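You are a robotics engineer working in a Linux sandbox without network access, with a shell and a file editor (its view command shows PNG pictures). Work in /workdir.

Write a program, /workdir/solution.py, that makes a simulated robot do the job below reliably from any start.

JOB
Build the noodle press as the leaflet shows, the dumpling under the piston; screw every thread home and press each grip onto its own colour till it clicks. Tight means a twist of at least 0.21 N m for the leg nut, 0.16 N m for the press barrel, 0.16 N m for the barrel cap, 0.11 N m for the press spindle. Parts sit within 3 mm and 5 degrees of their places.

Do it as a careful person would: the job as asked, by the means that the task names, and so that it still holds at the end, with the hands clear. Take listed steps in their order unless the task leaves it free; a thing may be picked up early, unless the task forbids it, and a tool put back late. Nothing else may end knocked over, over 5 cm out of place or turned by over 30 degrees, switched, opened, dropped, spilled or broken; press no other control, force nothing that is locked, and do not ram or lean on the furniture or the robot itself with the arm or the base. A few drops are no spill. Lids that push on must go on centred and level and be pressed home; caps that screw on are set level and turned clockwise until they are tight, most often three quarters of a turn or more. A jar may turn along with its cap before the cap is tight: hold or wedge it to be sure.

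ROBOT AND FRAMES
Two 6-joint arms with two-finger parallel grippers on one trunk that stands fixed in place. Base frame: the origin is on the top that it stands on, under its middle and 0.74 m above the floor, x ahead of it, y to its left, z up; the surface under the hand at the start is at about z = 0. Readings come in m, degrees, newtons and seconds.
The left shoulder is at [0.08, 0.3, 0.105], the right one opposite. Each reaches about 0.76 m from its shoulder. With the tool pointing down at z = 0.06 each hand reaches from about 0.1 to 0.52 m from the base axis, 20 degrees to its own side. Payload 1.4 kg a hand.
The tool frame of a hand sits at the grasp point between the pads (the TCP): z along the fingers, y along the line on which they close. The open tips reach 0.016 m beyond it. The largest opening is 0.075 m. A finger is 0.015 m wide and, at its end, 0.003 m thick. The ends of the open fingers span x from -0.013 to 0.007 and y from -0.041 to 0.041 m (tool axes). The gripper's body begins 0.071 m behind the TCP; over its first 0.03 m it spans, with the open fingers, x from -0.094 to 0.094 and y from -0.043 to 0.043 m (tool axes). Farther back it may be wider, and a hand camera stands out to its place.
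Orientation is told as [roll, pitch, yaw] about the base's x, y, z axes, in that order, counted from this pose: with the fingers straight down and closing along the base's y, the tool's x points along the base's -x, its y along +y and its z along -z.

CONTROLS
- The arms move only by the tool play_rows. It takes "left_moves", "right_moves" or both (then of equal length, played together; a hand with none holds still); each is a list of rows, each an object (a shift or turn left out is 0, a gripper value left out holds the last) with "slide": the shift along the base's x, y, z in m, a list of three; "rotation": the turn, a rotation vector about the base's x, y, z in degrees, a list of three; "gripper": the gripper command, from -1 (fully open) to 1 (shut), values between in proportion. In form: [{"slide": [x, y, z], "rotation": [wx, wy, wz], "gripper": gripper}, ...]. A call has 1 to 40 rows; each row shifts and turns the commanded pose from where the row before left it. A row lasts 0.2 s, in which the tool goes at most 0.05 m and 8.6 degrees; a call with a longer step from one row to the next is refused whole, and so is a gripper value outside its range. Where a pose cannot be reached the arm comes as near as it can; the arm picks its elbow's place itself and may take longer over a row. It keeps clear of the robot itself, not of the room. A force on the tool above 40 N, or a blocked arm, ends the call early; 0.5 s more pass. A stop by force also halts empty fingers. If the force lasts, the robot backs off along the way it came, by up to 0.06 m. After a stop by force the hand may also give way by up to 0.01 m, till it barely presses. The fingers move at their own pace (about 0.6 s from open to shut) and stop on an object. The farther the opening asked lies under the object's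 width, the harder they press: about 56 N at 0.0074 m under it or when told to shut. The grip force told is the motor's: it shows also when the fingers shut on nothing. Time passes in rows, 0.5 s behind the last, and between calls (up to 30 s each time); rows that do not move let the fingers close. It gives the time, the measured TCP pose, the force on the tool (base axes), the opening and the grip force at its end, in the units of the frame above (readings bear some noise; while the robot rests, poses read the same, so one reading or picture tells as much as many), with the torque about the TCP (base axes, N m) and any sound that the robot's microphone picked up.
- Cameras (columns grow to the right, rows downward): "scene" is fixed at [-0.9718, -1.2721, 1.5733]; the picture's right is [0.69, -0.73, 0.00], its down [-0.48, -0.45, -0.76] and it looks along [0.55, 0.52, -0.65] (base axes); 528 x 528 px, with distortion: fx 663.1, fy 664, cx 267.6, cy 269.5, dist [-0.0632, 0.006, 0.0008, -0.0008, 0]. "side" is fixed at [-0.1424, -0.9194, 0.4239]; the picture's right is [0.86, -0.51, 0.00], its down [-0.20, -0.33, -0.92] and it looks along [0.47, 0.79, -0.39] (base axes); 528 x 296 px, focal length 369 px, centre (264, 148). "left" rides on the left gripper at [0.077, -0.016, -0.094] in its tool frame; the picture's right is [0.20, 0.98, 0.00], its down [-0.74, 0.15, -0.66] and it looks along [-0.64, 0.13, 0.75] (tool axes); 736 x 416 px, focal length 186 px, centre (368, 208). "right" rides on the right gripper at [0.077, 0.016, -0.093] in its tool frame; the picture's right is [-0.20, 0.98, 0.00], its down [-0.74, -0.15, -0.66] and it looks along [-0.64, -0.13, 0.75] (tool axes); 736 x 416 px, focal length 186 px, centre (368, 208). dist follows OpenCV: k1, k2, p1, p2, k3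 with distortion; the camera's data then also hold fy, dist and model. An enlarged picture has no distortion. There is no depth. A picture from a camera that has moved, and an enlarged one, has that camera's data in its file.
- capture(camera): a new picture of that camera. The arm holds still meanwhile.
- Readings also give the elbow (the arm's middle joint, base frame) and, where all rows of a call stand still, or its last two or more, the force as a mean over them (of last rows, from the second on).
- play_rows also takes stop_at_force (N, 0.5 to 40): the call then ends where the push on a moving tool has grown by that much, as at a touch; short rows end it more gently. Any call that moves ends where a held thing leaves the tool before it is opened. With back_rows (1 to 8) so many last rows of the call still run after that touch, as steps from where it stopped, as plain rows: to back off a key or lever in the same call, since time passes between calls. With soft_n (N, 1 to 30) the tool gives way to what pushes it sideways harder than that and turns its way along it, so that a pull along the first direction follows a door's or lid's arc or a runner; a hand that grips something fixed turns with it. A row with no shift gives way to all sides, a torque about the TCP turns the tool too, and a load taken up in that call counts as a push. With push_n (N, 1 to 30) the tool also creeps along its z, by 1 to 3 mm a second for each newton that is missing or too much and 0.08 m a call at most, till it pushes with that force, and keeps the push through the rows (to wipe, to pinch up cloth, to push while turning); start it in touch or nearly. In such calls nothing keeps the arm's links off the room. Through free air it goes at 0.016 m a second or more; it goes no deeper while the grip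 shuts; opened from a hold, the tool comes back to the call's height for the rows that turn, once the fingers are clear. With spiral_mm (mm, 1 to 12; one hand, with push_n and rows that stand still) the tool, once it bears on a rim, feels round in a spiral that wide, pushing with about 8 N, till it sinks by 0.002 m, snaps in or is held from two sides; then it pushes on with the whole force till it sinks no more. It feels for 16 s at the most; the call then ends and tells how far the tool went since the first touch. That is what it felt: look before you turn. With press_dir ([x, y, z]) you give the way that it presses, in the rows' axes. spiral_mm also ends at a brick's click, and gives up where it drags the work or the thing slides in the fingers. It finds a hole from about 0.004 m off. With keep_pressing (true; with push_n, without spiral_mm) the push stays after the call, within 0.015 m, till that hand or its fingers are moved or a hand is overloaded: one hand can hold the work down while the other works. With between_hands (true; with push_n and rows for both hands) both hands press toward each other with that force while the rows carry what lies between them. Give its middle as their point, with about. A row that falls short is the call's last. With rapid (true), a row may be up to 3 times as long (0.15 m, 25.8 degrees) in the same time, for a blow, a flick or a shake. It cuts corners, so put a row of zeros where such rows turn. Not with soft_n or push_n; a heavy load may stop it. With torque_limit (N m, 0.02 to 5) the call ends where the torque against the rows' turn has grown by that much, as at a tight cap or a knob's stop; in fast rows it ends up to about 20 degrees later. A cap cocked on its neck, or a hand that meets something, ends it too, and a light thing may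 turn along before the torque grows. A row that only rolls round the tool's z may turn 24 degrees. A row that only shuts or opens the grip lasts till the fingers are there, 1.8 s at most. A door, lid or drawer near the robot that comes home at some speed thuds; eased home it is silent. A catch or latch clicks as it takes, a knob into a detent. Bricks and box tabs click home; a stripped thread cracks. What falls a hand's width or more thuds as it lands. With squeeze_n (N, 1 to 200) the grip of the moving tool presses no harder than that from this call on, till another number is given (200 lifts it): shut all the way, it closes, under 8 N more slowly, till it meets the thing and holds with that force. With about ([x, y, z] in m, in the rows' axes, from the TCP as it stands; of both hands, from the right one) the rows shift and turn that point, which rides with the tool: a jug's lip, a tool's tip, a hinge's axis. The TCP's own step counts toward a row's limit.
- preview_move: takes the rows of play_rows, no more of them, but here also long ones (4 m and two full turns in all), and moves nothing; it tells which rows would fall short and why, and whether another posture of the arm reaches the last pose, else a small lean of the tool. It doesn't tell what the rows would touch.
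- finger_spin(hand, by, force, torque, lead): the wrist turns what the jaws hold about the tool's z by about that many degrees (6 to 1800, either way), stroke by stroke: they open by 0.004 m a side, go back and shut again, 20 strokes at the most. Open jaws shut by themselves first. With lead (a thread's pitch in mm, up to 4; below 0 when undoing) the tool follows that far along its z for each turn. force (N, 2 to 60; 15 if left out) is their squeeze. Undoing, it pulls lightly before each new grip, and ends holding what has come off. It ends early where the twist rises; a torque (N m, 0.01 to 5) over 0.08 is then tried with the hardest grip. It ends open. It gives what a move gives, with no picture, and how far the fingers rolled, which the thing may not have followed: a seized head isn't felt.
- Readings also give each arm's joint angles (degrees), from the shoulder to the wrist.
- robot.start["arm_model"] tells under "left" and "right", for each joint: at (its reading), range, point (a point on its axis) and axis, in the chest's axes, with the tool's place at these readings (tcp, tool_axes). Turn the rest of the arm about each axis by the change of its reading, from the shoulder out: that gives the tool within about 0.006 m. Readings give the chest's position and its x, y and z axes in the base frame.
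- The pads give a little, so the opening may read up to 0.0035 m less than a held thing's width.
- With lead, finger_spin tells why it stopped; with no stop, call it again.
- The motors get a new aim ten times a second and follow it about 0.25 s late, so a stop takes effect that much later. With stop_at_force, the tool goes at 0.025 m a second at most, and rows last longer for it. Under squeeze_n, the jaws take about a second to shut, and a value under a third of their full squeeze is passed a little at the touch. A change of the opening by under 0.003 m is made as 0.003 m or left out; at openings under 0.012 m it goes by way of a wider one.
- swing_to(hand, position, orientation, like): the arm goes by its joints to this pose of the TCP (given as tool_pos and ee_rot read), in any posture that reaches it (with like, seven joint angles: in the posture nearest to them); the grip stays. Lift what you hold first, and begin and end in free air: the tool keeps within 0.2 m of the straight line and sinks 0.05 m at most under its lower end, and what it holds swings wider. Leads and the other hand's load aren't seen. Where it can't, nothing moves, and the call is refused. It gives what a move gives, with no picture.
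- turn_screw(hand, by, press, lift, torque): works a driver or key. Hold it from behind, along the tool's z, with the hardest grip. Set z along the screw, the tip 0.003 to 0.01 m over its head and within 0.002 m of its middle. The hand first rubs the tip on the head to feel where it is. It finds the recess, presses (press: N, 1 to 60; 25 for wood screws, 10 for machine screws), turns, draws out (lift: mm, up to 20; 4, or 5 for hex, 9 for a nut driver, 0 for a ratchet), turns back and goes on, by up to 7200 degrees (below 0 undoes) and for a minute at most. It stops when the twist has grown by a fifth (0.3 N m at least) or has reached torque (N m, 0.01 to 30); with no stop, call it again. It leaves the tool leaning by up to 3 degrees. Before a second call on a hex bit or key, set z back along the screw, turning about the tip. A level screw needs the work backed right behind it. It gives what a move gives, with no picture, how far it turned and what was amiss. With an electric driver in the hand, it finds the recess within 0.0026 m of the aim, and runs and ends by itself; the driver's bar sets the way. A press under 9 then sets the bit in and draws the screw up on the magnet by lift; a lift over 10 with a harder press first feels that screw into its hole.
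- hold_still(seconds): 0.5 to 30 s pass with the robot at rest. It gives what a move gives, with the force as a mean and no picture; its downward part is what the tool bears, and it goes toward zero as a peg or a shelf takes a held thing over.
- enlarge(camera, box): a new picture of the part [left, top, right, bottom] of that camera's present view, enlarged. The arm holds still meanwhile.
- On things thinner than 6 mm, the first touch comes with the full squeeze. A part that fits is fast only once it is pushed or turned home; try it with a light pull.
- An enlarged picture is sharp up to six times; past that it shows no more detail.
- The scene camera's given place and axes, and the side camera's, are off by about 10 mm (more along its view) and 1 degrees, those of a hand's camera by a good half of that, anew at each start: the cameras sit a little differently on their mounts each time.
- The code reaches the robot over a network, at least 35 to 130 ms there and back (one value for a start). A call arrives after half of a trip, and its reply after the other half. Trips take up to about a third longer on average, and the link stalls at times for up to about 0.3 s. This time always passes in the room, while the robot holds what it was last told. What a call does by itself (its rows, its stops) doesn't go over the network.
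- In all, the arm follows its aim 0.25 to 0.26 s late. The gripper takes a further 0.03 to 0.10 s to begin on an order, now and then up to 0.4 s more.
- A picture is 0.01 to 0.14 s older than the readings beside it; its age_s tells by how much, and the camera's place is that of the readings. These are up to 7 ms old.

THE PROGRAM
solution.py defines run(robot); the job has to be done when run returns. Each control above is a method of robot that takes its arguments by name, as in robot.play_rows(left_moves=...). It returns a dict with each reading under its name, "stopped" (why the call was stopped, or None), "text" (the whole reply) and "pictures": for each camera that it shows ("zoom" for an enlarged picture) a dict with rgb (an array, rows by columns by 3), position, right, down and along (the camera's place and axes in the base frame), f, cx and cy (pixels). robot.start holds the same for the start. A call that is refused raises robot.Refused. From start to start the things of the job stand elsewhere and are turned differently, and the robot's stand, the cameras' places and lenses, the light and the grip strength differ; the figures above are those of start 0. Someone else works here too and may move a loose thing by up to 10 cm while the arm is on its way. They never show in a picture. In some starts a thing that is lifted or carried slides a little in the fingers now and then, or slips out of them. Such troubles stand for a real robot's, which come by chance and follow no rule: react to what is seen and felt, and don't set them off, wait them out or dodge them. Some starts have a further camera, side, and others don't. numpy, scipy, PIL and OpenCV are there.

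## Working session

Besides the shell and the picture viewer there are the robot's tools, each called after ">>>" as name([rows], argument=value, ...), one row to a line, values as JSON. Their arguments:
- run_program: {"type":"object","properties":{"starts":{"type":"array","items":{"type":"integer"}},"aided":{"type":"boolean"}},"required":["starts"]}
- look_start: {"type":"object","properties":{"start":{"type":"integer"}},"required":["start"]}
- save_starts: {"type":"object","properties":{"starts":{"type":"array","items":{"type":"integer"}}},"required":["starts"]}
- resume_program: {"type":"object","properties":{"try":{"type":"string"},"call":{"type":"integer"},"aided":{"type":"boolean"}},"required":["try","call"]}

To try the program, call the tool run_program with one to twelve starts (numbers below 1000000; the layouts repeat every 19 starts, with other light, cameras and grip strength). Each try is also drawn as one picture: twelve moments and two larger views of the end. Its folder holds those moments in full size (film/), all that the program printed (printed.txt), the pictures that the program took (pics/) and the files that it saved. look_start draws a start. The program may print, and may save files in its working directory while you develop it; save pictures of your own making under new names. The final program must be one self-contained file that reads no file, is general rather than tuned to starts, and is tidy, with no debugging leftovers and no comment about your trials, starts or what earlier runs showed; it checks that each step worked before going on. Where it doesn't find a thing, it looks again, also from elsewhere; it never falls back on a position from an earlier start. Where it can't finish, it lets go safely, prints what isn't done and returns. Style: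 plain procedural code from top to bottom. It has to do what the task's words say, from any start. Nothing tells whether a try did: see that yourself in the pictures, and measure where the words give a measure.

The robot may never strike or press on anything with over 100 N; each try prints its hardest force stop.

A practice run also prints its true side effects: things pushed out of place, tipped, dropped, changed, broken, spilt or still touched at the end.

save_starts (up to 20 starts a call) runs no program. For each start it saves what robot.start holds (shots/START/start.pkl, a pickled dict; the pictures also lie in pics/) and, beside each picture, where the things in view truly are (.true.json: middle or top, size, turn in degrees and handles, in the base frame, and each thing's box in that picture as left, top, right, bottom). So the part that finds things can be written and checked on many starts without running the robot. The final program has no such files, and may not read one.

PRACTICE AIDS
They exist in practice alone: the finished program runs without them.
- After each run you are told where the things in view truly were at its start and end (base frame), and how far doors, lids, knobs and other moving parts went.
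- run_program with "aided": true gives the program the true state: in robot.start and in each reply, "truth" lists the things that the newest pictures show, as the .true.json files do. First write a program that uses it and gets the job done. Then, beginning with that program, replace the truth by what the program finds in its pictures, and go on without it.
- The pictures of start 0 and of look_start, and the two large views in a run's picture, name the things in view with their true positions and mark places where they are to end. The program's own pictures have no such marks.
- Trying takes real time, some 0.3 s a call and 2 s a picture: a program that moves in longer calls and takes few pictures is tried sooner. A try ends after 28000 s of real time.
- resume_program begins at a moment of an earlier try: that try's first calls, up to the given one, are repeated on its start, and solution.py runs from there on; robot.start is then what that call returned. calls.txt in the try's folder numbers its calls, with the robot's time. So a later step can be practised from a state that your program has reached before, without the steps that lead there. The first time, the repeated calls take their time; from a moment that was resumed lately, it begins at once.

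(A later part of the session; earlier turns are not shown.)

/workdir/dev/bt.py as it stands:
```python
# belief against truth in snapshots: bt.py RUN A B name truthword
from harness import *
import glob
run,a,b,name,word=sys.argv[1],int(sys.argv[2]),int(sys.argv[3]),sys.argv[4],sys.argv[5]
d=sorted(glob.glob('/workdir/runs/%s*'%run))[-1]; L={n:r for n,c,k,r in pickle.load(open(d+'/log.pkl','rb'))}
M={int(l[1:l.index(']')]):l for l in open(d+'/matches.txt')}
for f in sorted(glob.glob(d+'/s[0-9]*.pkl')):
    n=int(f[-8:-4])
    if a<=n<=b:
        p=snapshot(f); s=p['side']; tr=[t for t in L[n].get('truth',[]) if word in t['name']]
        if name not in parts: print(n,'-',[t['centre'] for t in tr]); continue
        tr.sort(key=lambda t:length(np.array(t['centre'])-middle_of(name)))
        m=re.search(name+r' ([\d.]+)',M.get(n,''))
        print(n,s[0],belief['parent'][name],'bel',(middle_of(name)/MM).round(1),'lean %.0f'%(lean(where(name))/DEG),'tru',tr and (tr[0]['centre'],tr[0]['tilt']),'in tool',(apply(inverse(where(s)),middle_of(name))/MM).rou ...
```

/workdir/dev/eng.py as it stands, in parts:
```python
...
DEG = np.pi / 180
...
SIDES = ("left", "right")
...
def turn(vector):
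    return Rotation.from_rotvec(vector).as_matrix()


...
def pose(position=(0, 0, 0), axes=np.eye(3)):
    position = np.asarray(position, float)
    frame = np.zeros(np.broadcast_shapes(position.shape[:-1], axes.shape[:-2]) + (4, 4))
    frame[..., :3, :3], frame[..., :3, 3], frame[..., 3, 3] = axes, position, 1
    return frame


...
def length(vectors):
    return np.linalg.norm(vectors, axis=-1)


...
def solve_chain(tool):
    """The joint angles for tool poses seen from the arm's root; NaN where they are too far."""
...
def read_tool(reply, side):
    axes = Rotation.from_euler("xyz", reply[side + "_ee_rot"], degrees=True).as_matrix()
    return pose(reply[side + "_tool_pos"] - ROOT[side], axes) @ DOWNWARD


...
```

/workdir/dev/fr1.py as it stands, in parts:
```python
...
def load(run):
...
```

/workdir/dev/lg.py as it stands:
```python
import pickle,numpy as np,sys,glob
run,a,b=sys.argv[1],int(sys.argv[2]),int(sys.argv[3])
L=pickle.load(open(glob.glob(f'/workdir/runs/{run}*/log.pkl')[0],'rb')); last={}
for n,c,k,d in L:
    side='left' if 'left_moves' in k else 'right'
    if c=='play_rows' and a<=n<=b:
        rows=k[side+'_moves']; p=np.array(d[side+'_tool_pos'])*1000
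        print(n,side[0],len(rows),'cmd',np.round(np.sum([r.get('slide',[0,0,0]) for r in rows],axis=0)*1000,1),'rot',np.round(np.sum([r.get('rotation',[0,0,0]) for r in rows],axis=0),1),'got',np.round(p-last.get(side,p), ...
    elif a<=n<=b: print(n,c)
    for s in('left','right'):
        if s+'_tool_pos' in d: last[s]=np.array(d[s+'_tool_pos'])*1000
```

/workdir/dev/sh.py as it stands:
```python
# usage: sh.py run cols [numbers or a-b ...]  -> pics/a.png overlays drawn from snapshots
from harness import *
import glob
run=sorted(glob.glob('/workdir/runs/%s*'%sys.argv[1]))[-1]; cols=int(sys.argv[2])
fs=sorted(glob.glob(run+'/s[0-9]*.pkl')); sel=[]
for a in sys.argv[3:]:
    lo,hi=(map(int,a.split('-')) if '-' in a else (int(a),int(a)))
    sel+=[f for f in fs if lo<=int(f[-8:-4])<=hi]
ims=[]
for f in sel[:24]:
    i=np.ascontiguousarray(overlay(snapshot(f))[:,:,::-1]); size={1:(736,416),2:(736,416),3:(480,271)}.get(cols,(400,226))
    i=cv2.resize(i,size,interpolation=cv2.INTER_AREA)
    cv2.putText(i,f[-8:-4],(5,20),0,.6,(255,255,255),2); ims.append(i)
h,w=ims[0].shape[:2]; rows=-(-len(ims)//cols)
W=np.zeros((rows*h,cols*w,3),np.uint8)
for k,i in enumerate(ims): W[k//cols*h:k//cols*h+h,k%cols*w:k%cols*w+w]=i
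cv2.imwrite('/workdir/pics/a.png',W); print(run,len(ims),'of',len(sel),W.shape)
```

```bash
cd /workdir; cat src/p1_arm.py
```

```text
"""Builds the noodle press of the leaflet with two arms and their hand cameras.

One Kalman filter holds the arms' calibration and the pose of every part. It is fed by
fitting the parts' edges in the hand cameras' pictures. Lengths are in m, angles in radians.
"""

import re

import cv2
import numpy as np
from scipy.spatial import ConvexHull
from scipy.spatial.transform import Rotation

DEG = np.pi / 180
MM = 0.001
UP = np.array([0.0, 0.0, 1.0])
SIDES = ("left", "right")
OTHER = {"left": "right", "right": "left"}
chance = np.random.default_rng(1)


# ---------------------------------------------------------------- poses

def turn(vector):
    return Rotation.from_rotvec(vector).as_matrix()


def turn_vector(axes):
    return Rotation.from_matrix(axes).as_rotvec()


def pose(position=(0, 0, 0), axes=np.eye(3)):
    position = np.asarray(position, float)
    frame = np.zeros(np.broadcast_shapes(position.shape[:-1], axes.shape[:-2]) + (4, 4))
    frame[..., :3, :3], frame[..., :3, 3], frame[..., 3, 3] = axes, position, 1
    return frame


def spin(axis, angle):
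    """The turn about the x, y or z axis (0, 1, 2) as a pose."""
    frame = np.zeros(np.shape(angle) + (4, 4)) + np.eye(4)
    a, b = (axis + 1) % 3, (axis + 2) % 3
    frame[..., a, a] = frame[..., b, b] = np.cos(angle)
    frame[..., b, a], frame[..., a, b] = np.sin(angle), -np.sin(angle)
    return frame


def raised(height):
    return pose(np.multiply.outer(height, UP))


def inverse(frame):
    axes = np.swapaxes(frame[..., :3, :3], -1, -2)
    return pose(-(axes @ frame[..., :3, 3:])[..., 0], axes)


def apply(frame, points):
    points = np.asarray(points, float)
    shift = frame[..., None, :3, 3] if points.ndim > 1 else frame[..., :3, 3]
    return points @ np.swapaxes(frame[..., :3, :3], -1, -2) + shift


def nudge(twist):
    return pose(twist[..., :3], turn(twist[..., 3:]))


def twist_of(frame):
    return np.concatenate([frame[..., :3, 3], turn_vector(frame[..., :3, :3])], axis=-1)


def adjoint(frame):
    """Carries a small motion given in the frame's own axes over to its parent's."""
    result = np.zeros((6, 6))
    result[:3, :3] = result[3:, 3:] = frame[:3, :3]
    result[:3, 3:] = np.cross(frame[:3, 3], frame[:3, :3].T).T
    return result


def between(first, last, shares):
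    """Poses on the straight way from one pose to another."""
    return first @ nudge(np.multiply.outer(shares, twist_of(inverse(first) @ last)))


def length(vectors):
    return np.linalg.norm(vectors, axis=-1)


def lean(frame):
    return np.arccos(np.clip(frame[..., 2, 2], -1, 1))


def heading(frame):
    return np.arctan2(frame[..., 1, 0], frame[..., 0, 0])


# ---------------------------------------------------------------- the arms as they are drawn

ROOT = {"left": np.array([0.06, 0.3, 0.105]), "right": np.array([0.06, -0.3, 0.105])}
LINKS = np.array([[0, 0, 0], [0.02, 0, 0], [0, 0, 0.264], [0.245, 0, 0.06], [0, 0, -0.074], [0, 0, 0]])
LINK_MASS = np.array([0, 1.4, 0.95, 0.4, 0.35, 0.6])
LINK_MIDDLE = np.array([[0, 0, 0], [0, 0, 0.132], [0.13, 0, 0.05], [0, 0, -0.06], [0, 0, -0.01], [0, 0, -0.07]])
JOINT_AXIS = (2, 1, 1, 1, 0, 2)
JOINT_LOW = np.array([-170, -86, -86, -176, -72, -116]) * DEG
JOINT_HIGH = np.array([170, 116, 83, -3, 72, 116]) * DEG
DOWNWARD = spin(1, np.pi)
WRIST_TO_TOOL = pose([-0.044, 0, -0.1663]) @ DOWNWARD
WIDEST = 0.075


def chain(joints):
    """The six links' frames and the tool's, seen from the arm's root."""
    frames = [np.eye(4)]
    for index in range(6):
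        frames.append(frames[-1] @ pose(LINKS[index]) @ spin(JOINT_AXIS[index], joints[..., index]))
    return np.stack(frames[1:] + [frames[-1] @ WRIST_TO_TOOL], axis=-3)


def solve_chain(tool):
    """The joint angles for tool poses seen from the arm's root; NaN where they are too far."""
    wrist = tool @ inverse(WRIST_TO_TOOL)
    swing = np.arctan2(wrist[..., 1, 3], wrist[..., 0, 3])
    local = spin(2, -swing) @ wrist
    pitch = np.arctan2(local[..., 0, 2], local[..., 2, 2])
    tilt = -np.arcsin(np.clip(local[..., 1, 2], -1, 1))
    roll = np.arctan2(local[..., 1, 0], local[..., 1, 1])
    out = local[..., 0, 3] - LINKS[1, 0] - LINKS[4, 2] * np.sin(pitch)
    up = local[..., 2, 3] - LINKS[4, 2] * np.cos(pitch)
    upper, fore, span = LINKS[2, 2], length(LINKS[3]), np.hypot(out, up)
    span = np.where((span > 0.08) & (span < upper + fore - 0.004), span, np.nan)
    shoulder = np.arctan2(out, up) - np.arccos((upper**2 + span**2 - fore**2) / (2 * upper * span))
    elbow = np.arccos((span**2 - upper**2 - fore**2) / (2 * upper * fore)) - np.arctan2(LINKS[3, 0], LINKS[3, 2])
    return np.stack([swing, shoulder, elbow, pitch - shoulder - elbow, tilt, roll], axis=-1)


def joint_room(joints):
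    """How far the nearest joint is from its stop; below zero for what can't be reached."""
    return np.nan_to_num(np.minimum(joints - JOINT_LOW, JOINT_HIGH - joints).min(axis=-1), nan=-9.0)


def gravity_torques(joints):
    frames = chain(joints)[..., :6, :, :]
    middles = (frames[..., :3, :3] @ LINK_MIDDLE[..., None])[..., 0] + frames[..., :3, 3]
    torques = []
    for index, axis in enumerate(JOINT_AXIS):
        lever = LINK_MASS[index:] @ (middles[..., index:, :] - frames[..., index, None, :3, 3])
        torques.append((np.cross(lever, -9.81 * UP) * frames[..., index, :3, axis]).sum(axis=-1))
    return np.stack(torques, axis=-1)


def camera_mount(side):
    mirror = 1 if side == "left" else -1
    right, along = np.array([0.2028 * mirror, 0.9792, 0]), np.array([-0.6428, 0.1332 * mirror, 0.7544])
    axes = Rotation.from_matrix(np.c_[right, np.cross(along, right), along]).as_matrix()
    return pose([0.0775, -0.016 * mirror, -0.093], axes)
```

```bash
cd /workdir/dev; python bt.py 076 120 170 dish dish 2>&1 | cut -c1-190; python lg.py 076 150 168 1 | cut -c1-220
```

```text
127 r None bel [162.9 196.3  14. ] lean 0 tru ([0.158, 0.192, 0.014], 0) in tool [  1.  -38.4  77.1] sd [0.5 0.6 0.6] 0.69
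128 r None bel [163.3 196.1  14. ] lean 0 tru ([0.158, 0.192, 0.014], 0) in tool [  1.3 -38.   77.1] sd [0.4 0.6 0.6] 0.66
134 r None bel [162.1 195.5  14. ] lean 0 tru ([0.158, 0.192, 0.014], 0) in tool [ -2.2 -38.5  49.1] sd [0.4 0.6 0.6] 0.55
146 r None bel [160.7 193.8  14.2] lean 0 tru ([0.155, 0.191, 0.014], 0) in tool [ -2.9 -35.3  75. ] sd [0.5 1.  0.8] 0.85
147 r None bel [159.8 193.6  14.5] lean 1 tru ([0.155, 0.191, 0.014], 0) in tool [ -3.4 -35.3  74.5] sd [0.4 0.8 0.6] 0.68
155 r None bel [161.5 193.3  14.3] lean 0 tru ([0.155, 0.191, 0.014], 0) in tool [ -1.8 -39.1  75.1] sd [0.5 0.7 0.7] 0.82
156 r None bel [160.8 193.5  14.3] lean 0 tru ([0.155, 0.191, 0.014], 0) in tool [ -1.7 -39.7  75.2] sd [0.5 0.5 0.6] 0.71
160 r None bel [163.4 205.2  14.7] lean 0 tru ([0.157, 0.204, 0.014], 0) in tool [ -4.3 -43.5  57.7] sd [0.5 0.6 0.6] 0.76
165 r right bel [170.5 214.1  18.3] lean 3 tru ([0.164, 0.225, 0.014], 0) in tool [  5.3 -48.3  41.4] sd [0.6 0.8 0.7] 0.66
150 preview_move
151 r 1 cmd [0 0 0] rot [0 0 0] got [-0.2  0.   0.1] F [0.8, -0.3, 0.7] gap 0.0156  {'squeeze_n': 200} [ 84  11   0 118  21  93 -84]
152 preview_move
153 r 4 cmd [18.9 -7.5 43. ] rot [6.5 0.  4.1] got [20.7 -8.4 41.6] F [-0.1, 3.1, 0.8] gap 0.0156  {} [ 79   3   0 120  21  88 -90]
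154 r 5 cmd [ -2.9   4.2 -46.8] rot [-6.5 -5.1 15.6] got [ -2.5   3.6 -45. ] F [0.2, 0.4, 1.7] gap 0.0156  {} [  77    9    0  122   19   84 -108]
155 capture
156 enlarge
157 preview_move
158 r 2 cmd [ 4.  -1.7  0.5] rot [-0.7 -0.7 -0.4] got [1.9 1.8 0.3] F [-0.4, -2.5, -0.6] gap 0.0156  {} [  77    9    0  122   19   84 -108]
159 r 4 cmd [  0.6  16.9 -20.9] rot [ 0.8  0.4 -0.9] got [  1.7  17.  -17.6] F [-0.8, -3.9, 3.2] gap 0.0156  {} [  77   14    0  121   14   84 -108]
160 enlarge
161 r 4 cmd [ -2.2  13.3 -10.7] rot [-1.   0.6  2.1] got [  1.2  14.6 -10.2] F [0.1, -3.1, 1.5] gap 0.0156  {} [  78   18    0  117   14   84 -108]
162 r 2 cmd [0.9 1.7 2.6] rot [ 1.3  0.3 -0.7] got [-0.6 -2.7 -2.9] F [1.0, 3.7, 0.5] gap 0.0156  {} [  77   18    0  118   14   84 -108]
163 r 2 cmd [ 1.4 -2.  -0.1] rot [-0.8 -0.2 -0. ] got [1.7 0.9 1.7] F [-0.2, -1.3, -1.5] gap 0.0156  {} [  77   18    0  118   14   84 -108]
164 r 1 cmd [0 0 0] rot [0 0 0] got [-0.9 -0.2 -0.5] F [0.3, -0.7, -0.1] gap 0.0  {'squeeze_n': 200} [  77   18    0  118   14   84 -108]
165 enlarge
167 r 1 cmd [0 0 0] rot [0 0 0] got [ 0.  -0.5 23.9] F [0.6, 1.5, -0.7] gap 0.012  {'squeeze_n': 200} [  77   16    0  115   20   84 -108]
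168 r 4 cmd [ -1.8 -23.4  30.7] rot [-0.4  0.2  0.5] got [ -1.8 -21.8  32.7] F [-0.8, 2.0, -0.8] gap 0.012  {} [  77    9    0  116   27   83 -109]
```

```bash
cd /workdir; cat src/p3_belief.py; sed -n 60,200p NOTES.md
```

```text
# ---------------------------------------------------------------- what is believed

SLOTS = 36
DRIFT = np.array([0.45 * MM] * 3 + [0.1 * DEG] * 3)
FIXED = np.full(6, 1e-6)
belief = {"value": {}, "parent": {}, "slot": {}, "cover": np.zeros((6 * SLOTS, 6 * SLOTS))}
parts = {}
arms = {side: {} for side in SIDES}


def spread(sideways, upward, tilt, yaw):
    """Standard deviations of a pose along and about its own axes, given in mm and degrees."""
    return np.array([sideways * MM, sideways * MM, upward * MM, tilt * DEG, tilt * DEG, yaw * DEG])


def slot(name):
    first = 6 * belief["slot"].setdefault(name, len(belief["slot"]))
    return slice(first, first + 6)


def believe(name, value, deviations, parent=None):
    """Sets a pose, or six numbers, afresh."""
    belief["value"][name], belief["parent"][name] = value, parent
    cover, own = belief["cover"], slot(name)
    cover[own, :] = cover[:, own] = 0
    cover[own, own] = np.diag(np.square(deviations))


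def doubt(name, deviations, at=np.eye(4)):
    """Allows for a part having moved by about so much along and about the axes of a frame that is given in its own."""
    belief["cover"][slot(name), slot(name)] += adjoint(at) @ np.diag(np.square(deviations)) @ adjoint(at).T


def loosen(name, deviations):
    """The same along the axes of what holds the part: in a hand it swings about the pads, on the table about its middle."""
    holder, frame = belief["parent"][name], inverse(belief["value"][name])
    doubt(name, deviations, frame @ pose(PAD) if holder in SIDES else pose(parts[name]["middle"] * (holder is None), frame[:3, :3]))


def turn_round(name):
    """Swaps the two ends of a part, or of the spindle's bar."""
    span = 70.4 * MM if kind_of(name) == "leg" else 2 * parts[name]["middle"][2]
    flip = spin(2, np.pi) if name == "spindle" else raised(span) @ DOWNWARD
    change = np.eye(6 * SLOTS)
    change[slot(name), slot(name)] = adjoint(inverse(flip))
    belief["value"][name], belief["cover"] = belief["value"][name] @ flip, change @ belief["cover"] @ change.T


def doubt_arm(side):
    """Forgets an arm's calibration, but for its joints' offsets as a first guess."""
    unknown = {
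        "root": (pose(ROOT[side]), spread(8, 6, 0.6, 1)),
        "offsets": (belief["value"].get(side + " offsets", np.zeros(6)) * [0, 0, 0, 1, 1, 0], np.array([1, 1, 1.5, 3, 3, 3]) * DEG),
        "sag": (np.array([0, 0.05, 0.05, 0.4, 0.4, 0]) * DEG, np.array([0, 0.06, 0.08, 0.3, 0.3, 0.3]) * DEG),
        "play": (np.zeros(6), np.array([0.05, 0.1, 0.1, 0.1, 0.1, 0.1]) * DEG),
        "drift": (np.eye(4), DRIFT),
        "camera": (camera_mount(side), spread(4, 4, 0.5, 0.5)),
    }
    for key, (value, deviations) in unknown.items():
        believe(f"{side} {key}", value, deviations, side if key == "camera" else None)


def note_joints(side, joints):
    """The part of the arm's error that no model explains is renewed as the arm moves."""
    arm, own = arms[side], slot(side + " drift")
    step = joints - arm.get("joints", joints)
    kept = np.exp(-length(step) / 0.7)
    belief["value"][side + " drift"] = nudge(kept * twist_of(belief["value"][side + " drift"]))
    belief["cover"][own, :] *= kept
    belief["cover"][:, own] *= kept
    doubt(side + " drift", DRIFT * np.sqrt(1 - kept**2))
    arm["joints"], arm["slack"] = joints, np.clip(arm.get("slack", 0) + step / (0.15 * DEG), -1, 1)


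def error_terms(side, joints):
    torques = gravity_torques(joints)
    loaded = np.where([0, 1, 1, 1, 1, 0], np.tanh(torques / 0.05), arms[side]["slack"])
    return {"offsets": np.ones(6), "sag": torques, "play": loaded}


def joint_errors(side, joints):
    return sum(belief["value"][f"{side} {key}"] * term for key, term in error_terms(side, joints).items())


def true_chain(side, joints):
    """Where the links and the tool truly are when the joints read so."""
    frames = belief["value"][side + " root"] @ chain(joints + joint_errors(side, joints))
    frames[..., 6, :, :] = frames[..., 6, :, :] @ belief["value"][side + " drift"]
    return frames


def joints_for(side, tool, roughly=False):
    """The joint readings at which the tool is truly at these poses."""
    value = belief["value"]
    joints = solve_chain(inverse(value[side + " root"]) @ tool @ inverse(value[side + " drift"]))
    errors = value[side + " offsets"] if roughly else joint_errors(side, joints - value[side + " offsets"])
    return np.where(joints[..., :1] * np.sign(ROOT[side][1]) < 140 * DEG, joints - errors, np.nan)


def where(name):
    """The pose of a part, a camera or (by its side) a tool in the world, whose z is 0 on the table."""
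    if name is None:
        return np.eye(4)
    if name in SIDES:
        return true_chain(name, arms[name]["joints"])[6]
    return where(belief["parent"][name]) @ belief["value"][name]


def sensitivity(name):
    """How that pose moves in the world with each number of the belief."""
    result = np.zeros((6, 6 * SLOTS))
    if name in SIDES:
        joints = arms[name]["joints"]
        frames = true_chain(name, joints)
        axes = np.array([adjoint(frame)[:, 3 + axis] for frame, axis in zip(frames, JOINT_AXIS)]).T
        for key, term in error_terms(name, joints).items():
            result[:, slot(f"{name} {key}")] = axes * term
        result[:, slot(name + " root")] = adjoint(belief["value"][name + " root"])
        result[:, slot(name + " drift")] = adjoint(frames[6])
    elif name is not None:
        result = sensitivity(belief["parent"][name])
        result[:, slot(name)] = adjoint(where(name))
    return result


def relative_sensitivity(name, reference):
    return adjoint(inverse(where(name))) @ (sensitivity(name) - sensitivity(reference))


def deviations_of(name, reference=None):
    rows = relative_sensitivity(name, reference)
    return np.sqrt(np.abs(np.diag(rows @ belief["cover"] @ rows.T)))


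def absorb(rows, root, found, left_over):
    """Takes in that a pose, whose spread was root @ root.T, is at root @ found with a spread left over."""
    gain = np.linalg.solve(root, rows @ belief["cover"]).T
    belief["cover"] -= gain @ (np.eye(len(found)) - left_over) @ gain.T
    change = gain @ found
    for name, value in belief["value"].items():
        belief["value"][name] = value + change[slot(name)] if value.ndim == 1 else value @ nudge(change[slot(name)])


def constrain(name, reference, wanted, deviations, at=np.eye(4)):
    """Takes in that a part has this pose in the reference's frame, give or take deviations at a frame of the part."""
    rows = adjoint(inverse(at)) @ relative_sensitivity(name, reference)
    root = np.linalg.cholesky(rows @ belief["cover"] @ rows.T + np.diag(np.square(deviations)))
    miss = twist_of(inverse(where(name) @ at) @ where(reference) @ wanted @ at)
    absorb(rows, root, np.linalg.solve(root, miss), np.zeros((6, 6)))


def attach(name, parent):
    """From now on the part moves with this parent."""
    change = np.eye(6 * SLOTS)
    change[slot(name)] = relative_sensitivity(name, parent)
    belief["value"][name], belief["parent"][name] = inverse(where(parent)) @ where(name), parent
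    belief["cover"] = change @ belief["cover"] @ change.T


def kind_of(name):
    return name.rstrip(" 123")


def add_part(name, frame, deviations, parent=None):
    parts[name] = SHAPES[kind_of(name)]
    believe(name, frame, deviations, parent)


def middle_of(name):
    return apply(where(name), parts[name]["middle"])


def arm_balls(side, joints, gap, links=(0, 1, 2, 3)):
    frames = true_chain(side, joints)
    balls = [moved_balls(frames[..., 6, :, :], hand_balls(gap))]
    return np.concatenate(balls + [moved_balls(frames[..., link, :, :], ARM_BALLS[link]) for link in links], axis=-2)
```

```bash
cd /workdir; python dev/sh.py 076 3 127-166; python dev/lg.py 076 128 141 1 | cut -c1-200; grep -n "PAD\b" src/p2*.py; grep -n "def hand_balls" -B22 -A16 src/p2*.py
```

```text
/workdir/runs/076_start9 9 of 9 (813, 1440, 3)
128 enlarge
129 preview_move
130 r 4 cmd [ 6.4 -2.7 -2.7] rot [-1.   0.1  4.5] got [ 7.2  0.6 -1.9] F [-1.4, -3.2, -0.1] gap 0.0164  {} [  77   10    0  119   22   81 -102]
131 r 2 cmd [ 1.9 -0.   1.6] rot [ 0.6 -0.  -0.2] got [ 1.  -3.1 -2.7] F [0.3, 2.1, -0.1] gap 0.0164  {} [  76   10    0  120   22   81 -103]
132 r 2 cmd [1.9 2.9 3.4] rot [ 0.7 -0.1 -1.2] got [0.4 3.7 4. ] F [0.4, -1.1, -1.5] gap 0.0164  {} [  76   10    0  119   22   81 -103]
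133 r 4 cmd [ -1.   14.6 -24.4] rot [-0.2 -0.2 -0. ] got [ -1.1  13.3 -23.2] F [0.1, -2.1, 0.8] gap 0.0164  {} [  77   15    0  118   18   81 -102]
134 enlarge
135 r 3 cmd [-2.8  5.  -7. ] rot [ 0.1 -0.3  1.8] got [-2.2  4.8 -7.2] F [0.0, -3.8, 0.3] gap 0.0164  {} [  77   17    0  118   16   81 -102]
136 r 2 cmd [-0.3 -5.3 -2.4] rot [-1.1  0.2 -0.1] got [ 0.7 -0.8 -0.4] F [0.5, 1.0, 0.4] gap 0.0164  {} [  77   17    0  118   16   81 -103]
137 r 1 cmd [0 0 0] rot [0 0 0] got [-0.8  0.6  0.3] F [-0.2, -1.7, -0.9] gap 0.0047  {'squeeze_n': 200} [  77   17    0  118   16   81 -102]
138 r 1 cmd [0 0 0] rot [0 0 0] got [-0.3 -0.5 -0.4] F [-0.2, 0.3, -0.1] gap 0.0166  {'squeeze_n': 200} [  77   17    0  118   16   81 -102]
139 r 4 cmd [ -0.3 -22.2  33.1] rot [-0.   0.3  0.3] got [  2.1 -21.7  32. ] F [0.6, 2.0, 0.2] gap 0.0166  {} [  76    9    0  120   23   80 -104]
140 preview_move
141 r 1 cmd [0 0 0] rot [0 0 0] got [-0.6 -0.7 -0.3] F [0.1, 3.0, -1.0] gap 0.0195  {'squeeze_n': 200} [  76    9    0  120   23   80 -104]
134:PAD = np.array([0, 0, 9 * MM])
139-
140-def finger_balls():
141-    """Balls (x, y, z, radius) that fill the finger on the tool's +y side when the hand is shut."""
142-    balls = []
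143-    for z, radius in ((14, 2), (9, 2.3), (3, 3), (-5, 4), (-15, 5.5), (-28, 8), (-44, 11)):
144-        back = z - 21 + 1.3 * radius
145-        balls += [(x, radius, z, radius) for x in np.linspace(7 - radius, back, 3 + int((7 - back) / (3 * radius)))]
146-    return np.array(balls + [(x, 12, -58, 13) for x in (-4, -30, -56, -82)]) * MM
147-
148-
149-FINGER_BALLS = finger_balls()
150-PALM_BALLS = np.array([(x, y, -75, 16) for x in (-82, -57, -32, -7) for y in (-29, 0, 29)]
151-                      + [(-44, 0, z, 36) for z in (-105, -135, -165)] + [(-78, 0, -98, 20)]) * MM
152-CAMERA_BALLS = np.array([(10, 0, -118, 16), (45, 0, -115, 16), (85, -16, -108, 20), (85, 16, -108, 20)]) * MM
153-ARM_BALLS = {
154-    0: np.array([(0, 0, -60, 55), (10, 0, 0, 55)]) * MM,
155-    1: np.array([(0, 0, z, 42) for z in (70, 120, 170, 220, 264)]) * MM,
156-    2: np.array([(20, 0, 50, 42)] + [(x, 0, 60, 36) for x in (70, 115, 160, 205, 245)]) * MM,
157-    3: np.array([(0, 0, -40, 42), (32, 0, -28, 34)] + [(x, 0, -74, 42) for x in (-20, 25, 72)]) * MM,
158-}
159-
160-
161:def hand_balls(gap):
162-    finger = FINGER_BALLS + [0, gap / 2, 0, 0]
163-    return np.vstack([finger, finger * [1, -1, 1, 1], PALM_BALLS, CAMERA_BALLS])
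164-
165-
166-def moved_balls(frames, balls):
167-    centres = apply(frames, balls[:, :3])
168-    return np.concatenate([centres, np.broadcast_to(balls[:, 3:], centres.shape[:-1] + (1,))], axis=-1)
169-
170-
171-def distance_to(model, points):
172-    """From points in a part's frame to its surface."""
173-    nearest = np.full(len(points), 9.0)
174-    for faces in model["solids"]:
175-        nearest = np.minimum(nearest, (points @ faces[:, :3].T + faces[:, 3]).max(axis=1))
176-    for x, y, r0, z0, r1, z1 in model["skins"]:
177-        r, z = np.hypot(points[:, 0] - x, points[:, 1] - y) - r0, points[:, 2] - z0
```

View /workdir/pics/a.png

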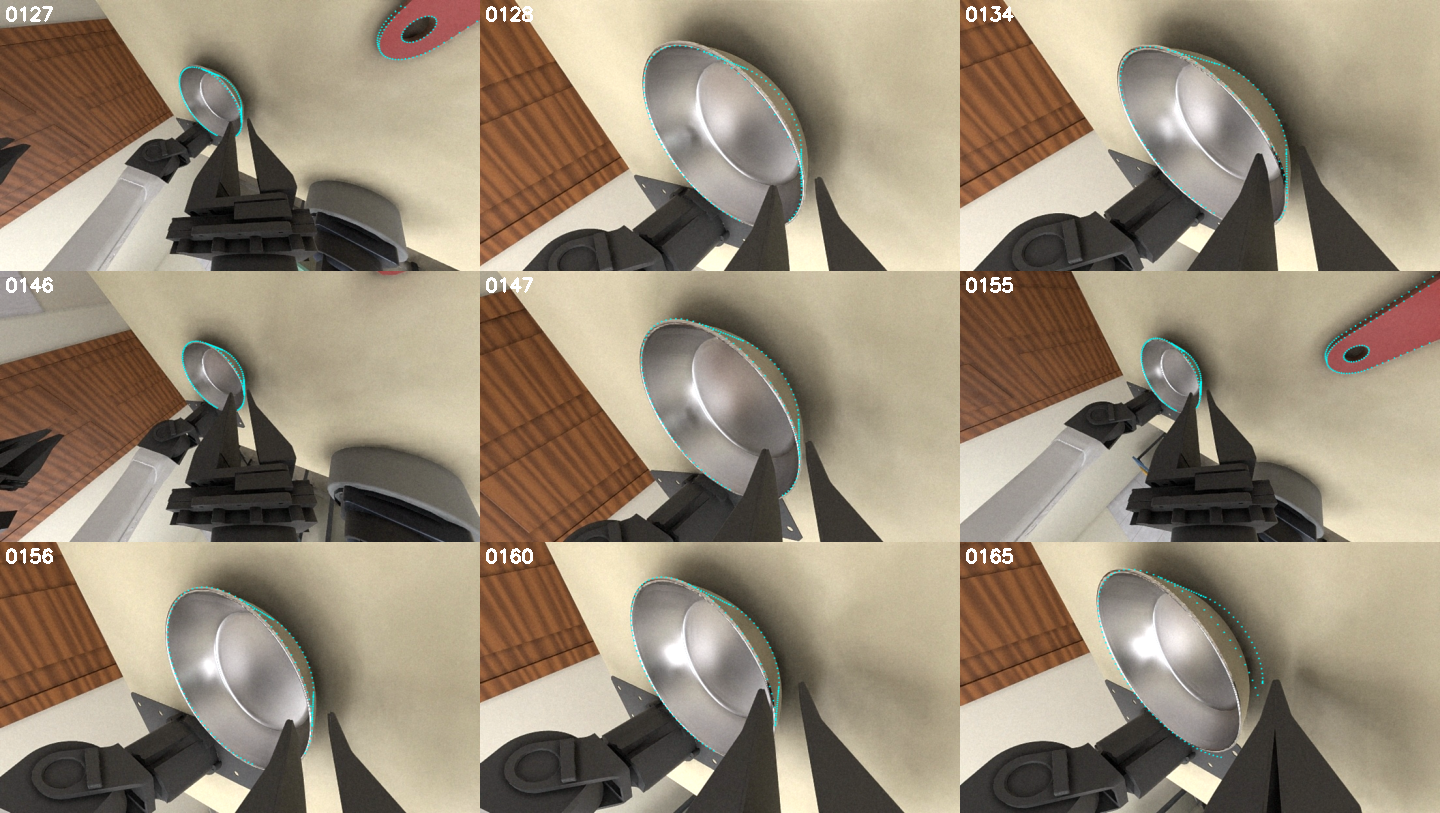

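```bash
cd /workdir/dev; cat > fr.py <<'E'
# joint friction per run: half the jump of (command - reading) when a joint reverses
from harness import *
import glob
for run in sys.argv[1:]:
    d=sorted(glob.glob('/workdir/runs/%s*'%run))[-1]; L=pickle.load(open(d+'/log.pkl','rb'))
    for side in SIDES:
        prev=None; cmd=None; rows=[]
        for n,c,k,r in L:
            if side+'_tool_pos' not in r: continue
            T=read_tool({kk:np.array(r[kk]) for kk in (side+'_tool_pos',side+'_ee_rot')},side); q=solve_chain(T)
            if cmd is None: cmd=T.copy(); prev=q; continue
            if c=='play_rows' and side+'_moves' in k:
                q0=solve_chain(cmd); last=q0; qs=[q0]
                for row in k[side+'_moves']:
                    cmd=pose(cmd[:3,3]+row.get('slide',[0,0,0]),turn(np.array(row.get('rotation',[0,0,0]))*DEG)@cmd[:3,:3]); qs.append(solve_chain(cmd))
                if r['stopped'] or 'out of reach' in r['text']: cmd=T.copy(); rows.append(None)
                elif length(np.array(r[side+'_wrist_force']))<6: rows.append((qs[-1]-q,q-prev,qs[-1]-qs[max(0,len(qs)-5)]))
            prev=q
        out=[]
        for j in range(6):
            js=[]
            for a,b in zip(rows,rows[1:]):
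                if a is None or b is None: continue
                if a[1][j]*b[1][j]<0 and min(abs(a[1][j]),abs(b[1][j]))>.25*DEG and max(length(a[1]),length(b[1]))<25*DEG and a[1][j]*a[2][j]>0 and b[1][j]*b[2][j]>0:
                    js.append((b[0][j]-a[0][j])*np.sign(b[1][j])/2/DEG)
            out.append('%.2f±%.2f'%(np.median(js),np.median(np.abs(js-np.median(js)))*1.5) if len(js)>4 else '    -    ')
        print(run,side[0],len(rows),*out)
E
python fr.py 065 066 067 068 069 072 073 074 075 076
```

```text
065 l 138 -0.09±0.04     -     0.05±0.07 0.36±0.08     -         -    
065 r 827 -0.02±0.17 0.05±0.11 0.11±0.14 0.46±0.22 0.29±0.22 0.39±0.09
066 l 12     -         -         -         -         -         -    
066 r 910 -0.05±0.18 0.04±0.15 0.13±0.17 0.51±0.29 0.23±0.21 0.52±0.16
067 l 33     -         -         -         -         -         -    
067 r 283 -0.03±0.10 -0.01±0.33 0.02±0.18 0.31±0.19 0.28±0.02 0.36±0.09
068 l 32     -         -         -         -         -         -    
068 r 194     -         -     0.11±0.06 0.31±0.08     -         -    
069 l 95     -         -     0.07±0.24 0.33±0.11     -     0.37±0.07
069 r 661 -0.01±0.07 0.14±0.07 0.11±0.16 0.36±0.14 0.48±0.11 0.60±0.11Traceback (most recent call last):
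  File "/workdir/dev/fr.py", line 5, in <module>
    d=sorted(glob.glob('/workdir/runs/%s*'%run))[-1]; L=pickle.load(open(d+'/log.pkl','rb'))
                                                                    ~~~~^^^^^^^^^^^^^^^^^^^
FileNotFoundError: [Errno 2] No such file or directory: '/workdir/runs/072_start1/log.pkl'
```

```bash
cd /workdir/dev; cat > fr2.py <<'E'
from harness import *
import glob
run,side,a,b=sys.argv[1],sys.argv[2],int(sys.argv[3]),int(sys.argv[4])
d=sorted(glob.glob('/workdir/runs/%s*'%run))[-1]; L=pickle.load(open(d+'/log.pkl','rb'))
cmd=None
np.set_printoptions(precision=2,suppress=True,linewidth=200)
for n,c,k,r in L:
    if side+'_tool_pos' not in r: continue
    T=read_tool({kk:np.array(r[kk]) for kk in (side+'_tool_pos',side+'_ee_rot')},side); q=solve_chain(T)
    if cmd is None: cmd=T.copy(); prev=q; continue
    if c=='play_rows' and side+'_moves' in k:
        q0=solve_chain(cmd)
        for row in k[side+'_moves']: cmd=pose(cmd[:3,3]+row.get('slide',[0,0,0]),turn(np.array(row.get('rotation',[0,0,0]))*DEG)@cmd[:3,:3])
        q1=solve_chain(cmd)
        if a<=n<=b: print(n,'dcmd',(q1-q0)/DEG,'got',(q-prev)/DEG,'cmd-q',(q1-q)/DEG)
        if r['stopped'] or 'out of reach' in r['text']: cmd=T.copy()
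    prev=q
E
python fr2.py 076 right 125 165; python fr2.py 076 right 338 352; python fr.py 074 075 076
```

```text
126 dcmd [141.08  26.13  27.38 -65.16   6.35  96.62] got [140.89  25.57  27.48 -64.05   6.56  96.37] cmd-q [ 0.13  0.43  0.01 -0.76  0.13  0.29]
130 dcmd [-2.36  0.34 -0.4   1.88  3.23  6.17] got [-2.24  0.5  -0.29  0.72  2.91  6.04] cmd-q [ 0.01  0.26 -0.09  0.41  0.45  0.42]
131 dcmd [-0.32 -0.38  0.39 -0.6   0.15  0.08] got [-0.38 -0.05  0.47  0.09  0.35  0.27] cmd-q [ 0.07 -0.07 -0.17 -0.28  0.26  0.23]
132 dcmd [ 0.09 -0.02 -0.41 -0.48 -0.53 -1.14] got [ 0.1   0.02 -0.68  0.01 -0.09 -0.1 ] cmd-q [ 0.05 -0.11  0.1  -0.78 -0.19 -0.81]
133 dcmd [ 0.83  5.38 -0.58 -4.75 -0.61 -0.63] got [ 0.62  4.94 -0.3  -4.69 -0.13 -0.65] cmd-q [ 0.26  0.34 -0.18 -0.83 -0.68 -0.79]
135 dcmd [ 0.27  1.51 -0.11 -1.31  0.54  1.45] got [ 0.42  1.59 -0.21 -1.38  0.    0.21] cmd-q [ 0.11  0.25 -0.08 -0.76 -0.14  0.45]
136 dcmd [-0.11 -0.22  0.29  1.06 -0.01  0.07] got [-0.12 -0.04  0.12  0.03 -0.    0.26] cmd-q [ 0.12  0.07  0.09  0.27 -0.15  0.26]
137 dcmd [0. 0. 0. 0. 0. 0.] got [ 0.16 -0.02  0.02 -0.13 -0.09 -0.02] cmd-q [-0.04  0.08  0.07  0.4  -0.06  0.28]
138 dcmd [0. 0. 0. 0. 0. 0.] got [ 0.01 -0.02  0.08  0.05  0.02  0.09] cmd-q [-0.05  0.1  -0.01  0.34 -0.08  0.19]
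139 dcmd [-1.02 -7.76  1.18  6.84  0.88  1.05] got [-1.21 -7.46  1.14  6.5   0.61  0.94] cmd-q [ 0.13 -0.2   0.03  0.69  0.19  0.29]
141 dcmd [0. 0. 0. 0. 0. 0.] got [ 0.12  0.   -0.06  0.33 -0.17  0.07] cmd-q [ 0.01 -0.21  0.09  0.36  0.36  0.22]
143 dcmd [0. 0. 0. 0. 0. 0.] got [-0.23 -0.04  0.11 -0.07  0.38  0.05] cmd-q [ 0.24 -0.16 -0.02  0.43 -0.03  0.17]
145 dcmd [  7.39   2.49  -2.12  -2.7  -13.22 -20.4 ] got [  7.51   2.1   -2.21  -1.49 -12.52 -19.67] cmd-q [ 0.12  0.23  0.08 -0.78 -0.73 -0.55]
149 dcmd [0. 0. 0. 0. 0. 0.] got [-0.04 -0.05  0.25 -0.5  -0.02 -0.17] cmd-q [ 0.16  0.28 -0.17 -0.28 -0.7  -0.38]
151 dcmd [0. 0. 0. 0. 0. 0.] got [ 0.12  0.02 -0.01  0.02 -0.23 -0.  ] cmd-q [ 0.04  0.26 -0.16 -0.3  -0.47 -0.38]
153 dcmd [-5.03 -8.85  2.92 -0.58  5.85  7.13] got [-4.93 -8.47  2.64 -0.27  4.88  6.39] cmd-q [-0.06 -0.12  0.12 -0.61  0.5   0.36]
154 dcmd [-1.43  6.5   1.72 -1.48  4.03 17.83] got [-1.64  6.07  1.9  -1.53  4.4  17.7 ] cmd-q [ 0.15  0.31 -0.06 -0.55  0.13  0.49]
158 dcmd [-0.25  0.12 -0.48  0.89 -0.85  0.29] got [-0.11  0.32 -0.3  -0.22 -0.24  0.27] cmd-q [ 0.01  0.11 -0.24  0.56 -0.48  0.51]
159 dcmd [ 0.56  5.35 -0.86 -5.31 -0.23 -1.5 ] got [ 0.44  4.8  -0.58 -5.47 -0.37 -0.2 ] cmd-q [ 0.13  0.66 -0.53  0.72 -0.34 -0.79]
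161 dcmd [ 0.12  3.96 -3.24  0.55  1.25  1.53] got [ 0.18  4.4  -3.9   0.67  0.16  0.41] cmd-q [0.07 0.22 0.13 0.6  0.74 0.33]
162 dcmd [-0.13 -0.42  0.57 -1.43  0.22 -0.83] got [-0.15 -0.14  0.86 -0.59  0.4  -0.06] cmd-q [ 0.09 -0.05 -0.15 -0.24  0.55 -0.44]
163 dcmd [-0.13  0.02 -0.41  1.15 -0.27  0.25] got [-0.2   0.01 -0.41  0.31  0.03 -0.01] cmd-q [ 0.16 -0.04 -0.15  0.59  0.26 -0.18]
164 dcmd [0. 0. 0. 0. 0. 0.] got [ 0.12  0.02  0.05  0.02 -0.04 -0.01] cmd-q [ 0.03 -0.06 -0.21  0.57  0.3  -0.17]
339 dcmd [0. 0. 0. 0. 0. 0.] got [-0.13  0.01  0.12 -0.42  0.04  0.46] cmd-q [ -0.14   7.64   6.93 -16.4   -0.01   0.22]
340 dcmd [ -9.68 -11.38  14.38 -13.38  16.4    8.41] got [ -9.56 -11.82  12.89 -10.75  15.11   8.41] cmd-q [ -0.25   8.08   8.42 -19.03   1.28   0.22]
341 dcmd [-87.09 -18.76  -9.01  58.16 -11.74 -61.8 ] got [-89.    -9.43 -18.31  56.56  -8.64 -59.22] cmd-q [  1.66  -1.25  17.72 -17.43  -1.82  -2.36]
342 dcmd [-3.11  5.19  1.84  2.07 -3.66 -2.81] got [-3.08  2.81  3.79  1.92 -3.68 -2.72] cmd-q [  1.63   1.13  15.76 -17.28  -1.8   -2.45]
345 dcmd [-0.07  0.21 -0.25 -0.87 -0.25  0.09] got [-0.08  0.57 -0.4   0.01 -0.26 -0.02] cmd-q [  1.64   0.77  15.91 -18.16  -1.79  -2.34]
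346 dcmd [  0.76   5.29   6.71 -12.11  -0.1   -0.81] got [  0.74   1.73  10.38 -12.06  -0.22  -0.85] cmd-q [  1.66   4.33  12.24 -18.2   -1.68  -2.3 ]
348 dcmd [ 0.41  1.01  0.62 -1.76  0.37  0.65] got [ 0.4   0.73  0.85 -1.8   0.04 -0.01] cmd-q [  1.67   4.62  12.02 -18.16  -1.34  -1.64]
349 dcmd [-0.04 -0.43  0.17  0.69 -0.11  0.04] got [-0.1  -0.4   0.39 -0.07  0.06  0.1 ] cmd-q [  1.72   4.59  11.8  -17.4   -1.51  -1.69]
350 dcmd [0. 0. 0. 0. 0. 0.] got [-0.01  0.02 -0.05  0.03  0.    0.01] cmd-q [  1.73   4.56  11.85 -17.43  -1.51  -1.71]
352 dcmd [-0.02 -3.8  -5.38  9.31  0.14 -0.26] got [-0.05 -1.3  -7.65  8.88 -0.08 -0.06] cmd-q [  1.76   2.06  14.11 -17.    -1.28  -1.91]
074 l 232     -     -0.02±0.17 -0.01±0.18 0.55±0.16     -     0.43±0.05
074 r 54     -         -         -         -         -         -    
075 l 513 0.05±0.05 0.15±0.14 0.09±0.18 0.44±0.18 0.38±0.04 0.41±0.09
075 r 13     -         -         -         -         -         -    
076 l 38     -         -         -         -         -         -    
076 r 871 0.08±0.08 0.15±0.16 0.09±0.14 0.47±0.16 0.46±0.24 0.41±0.11
```

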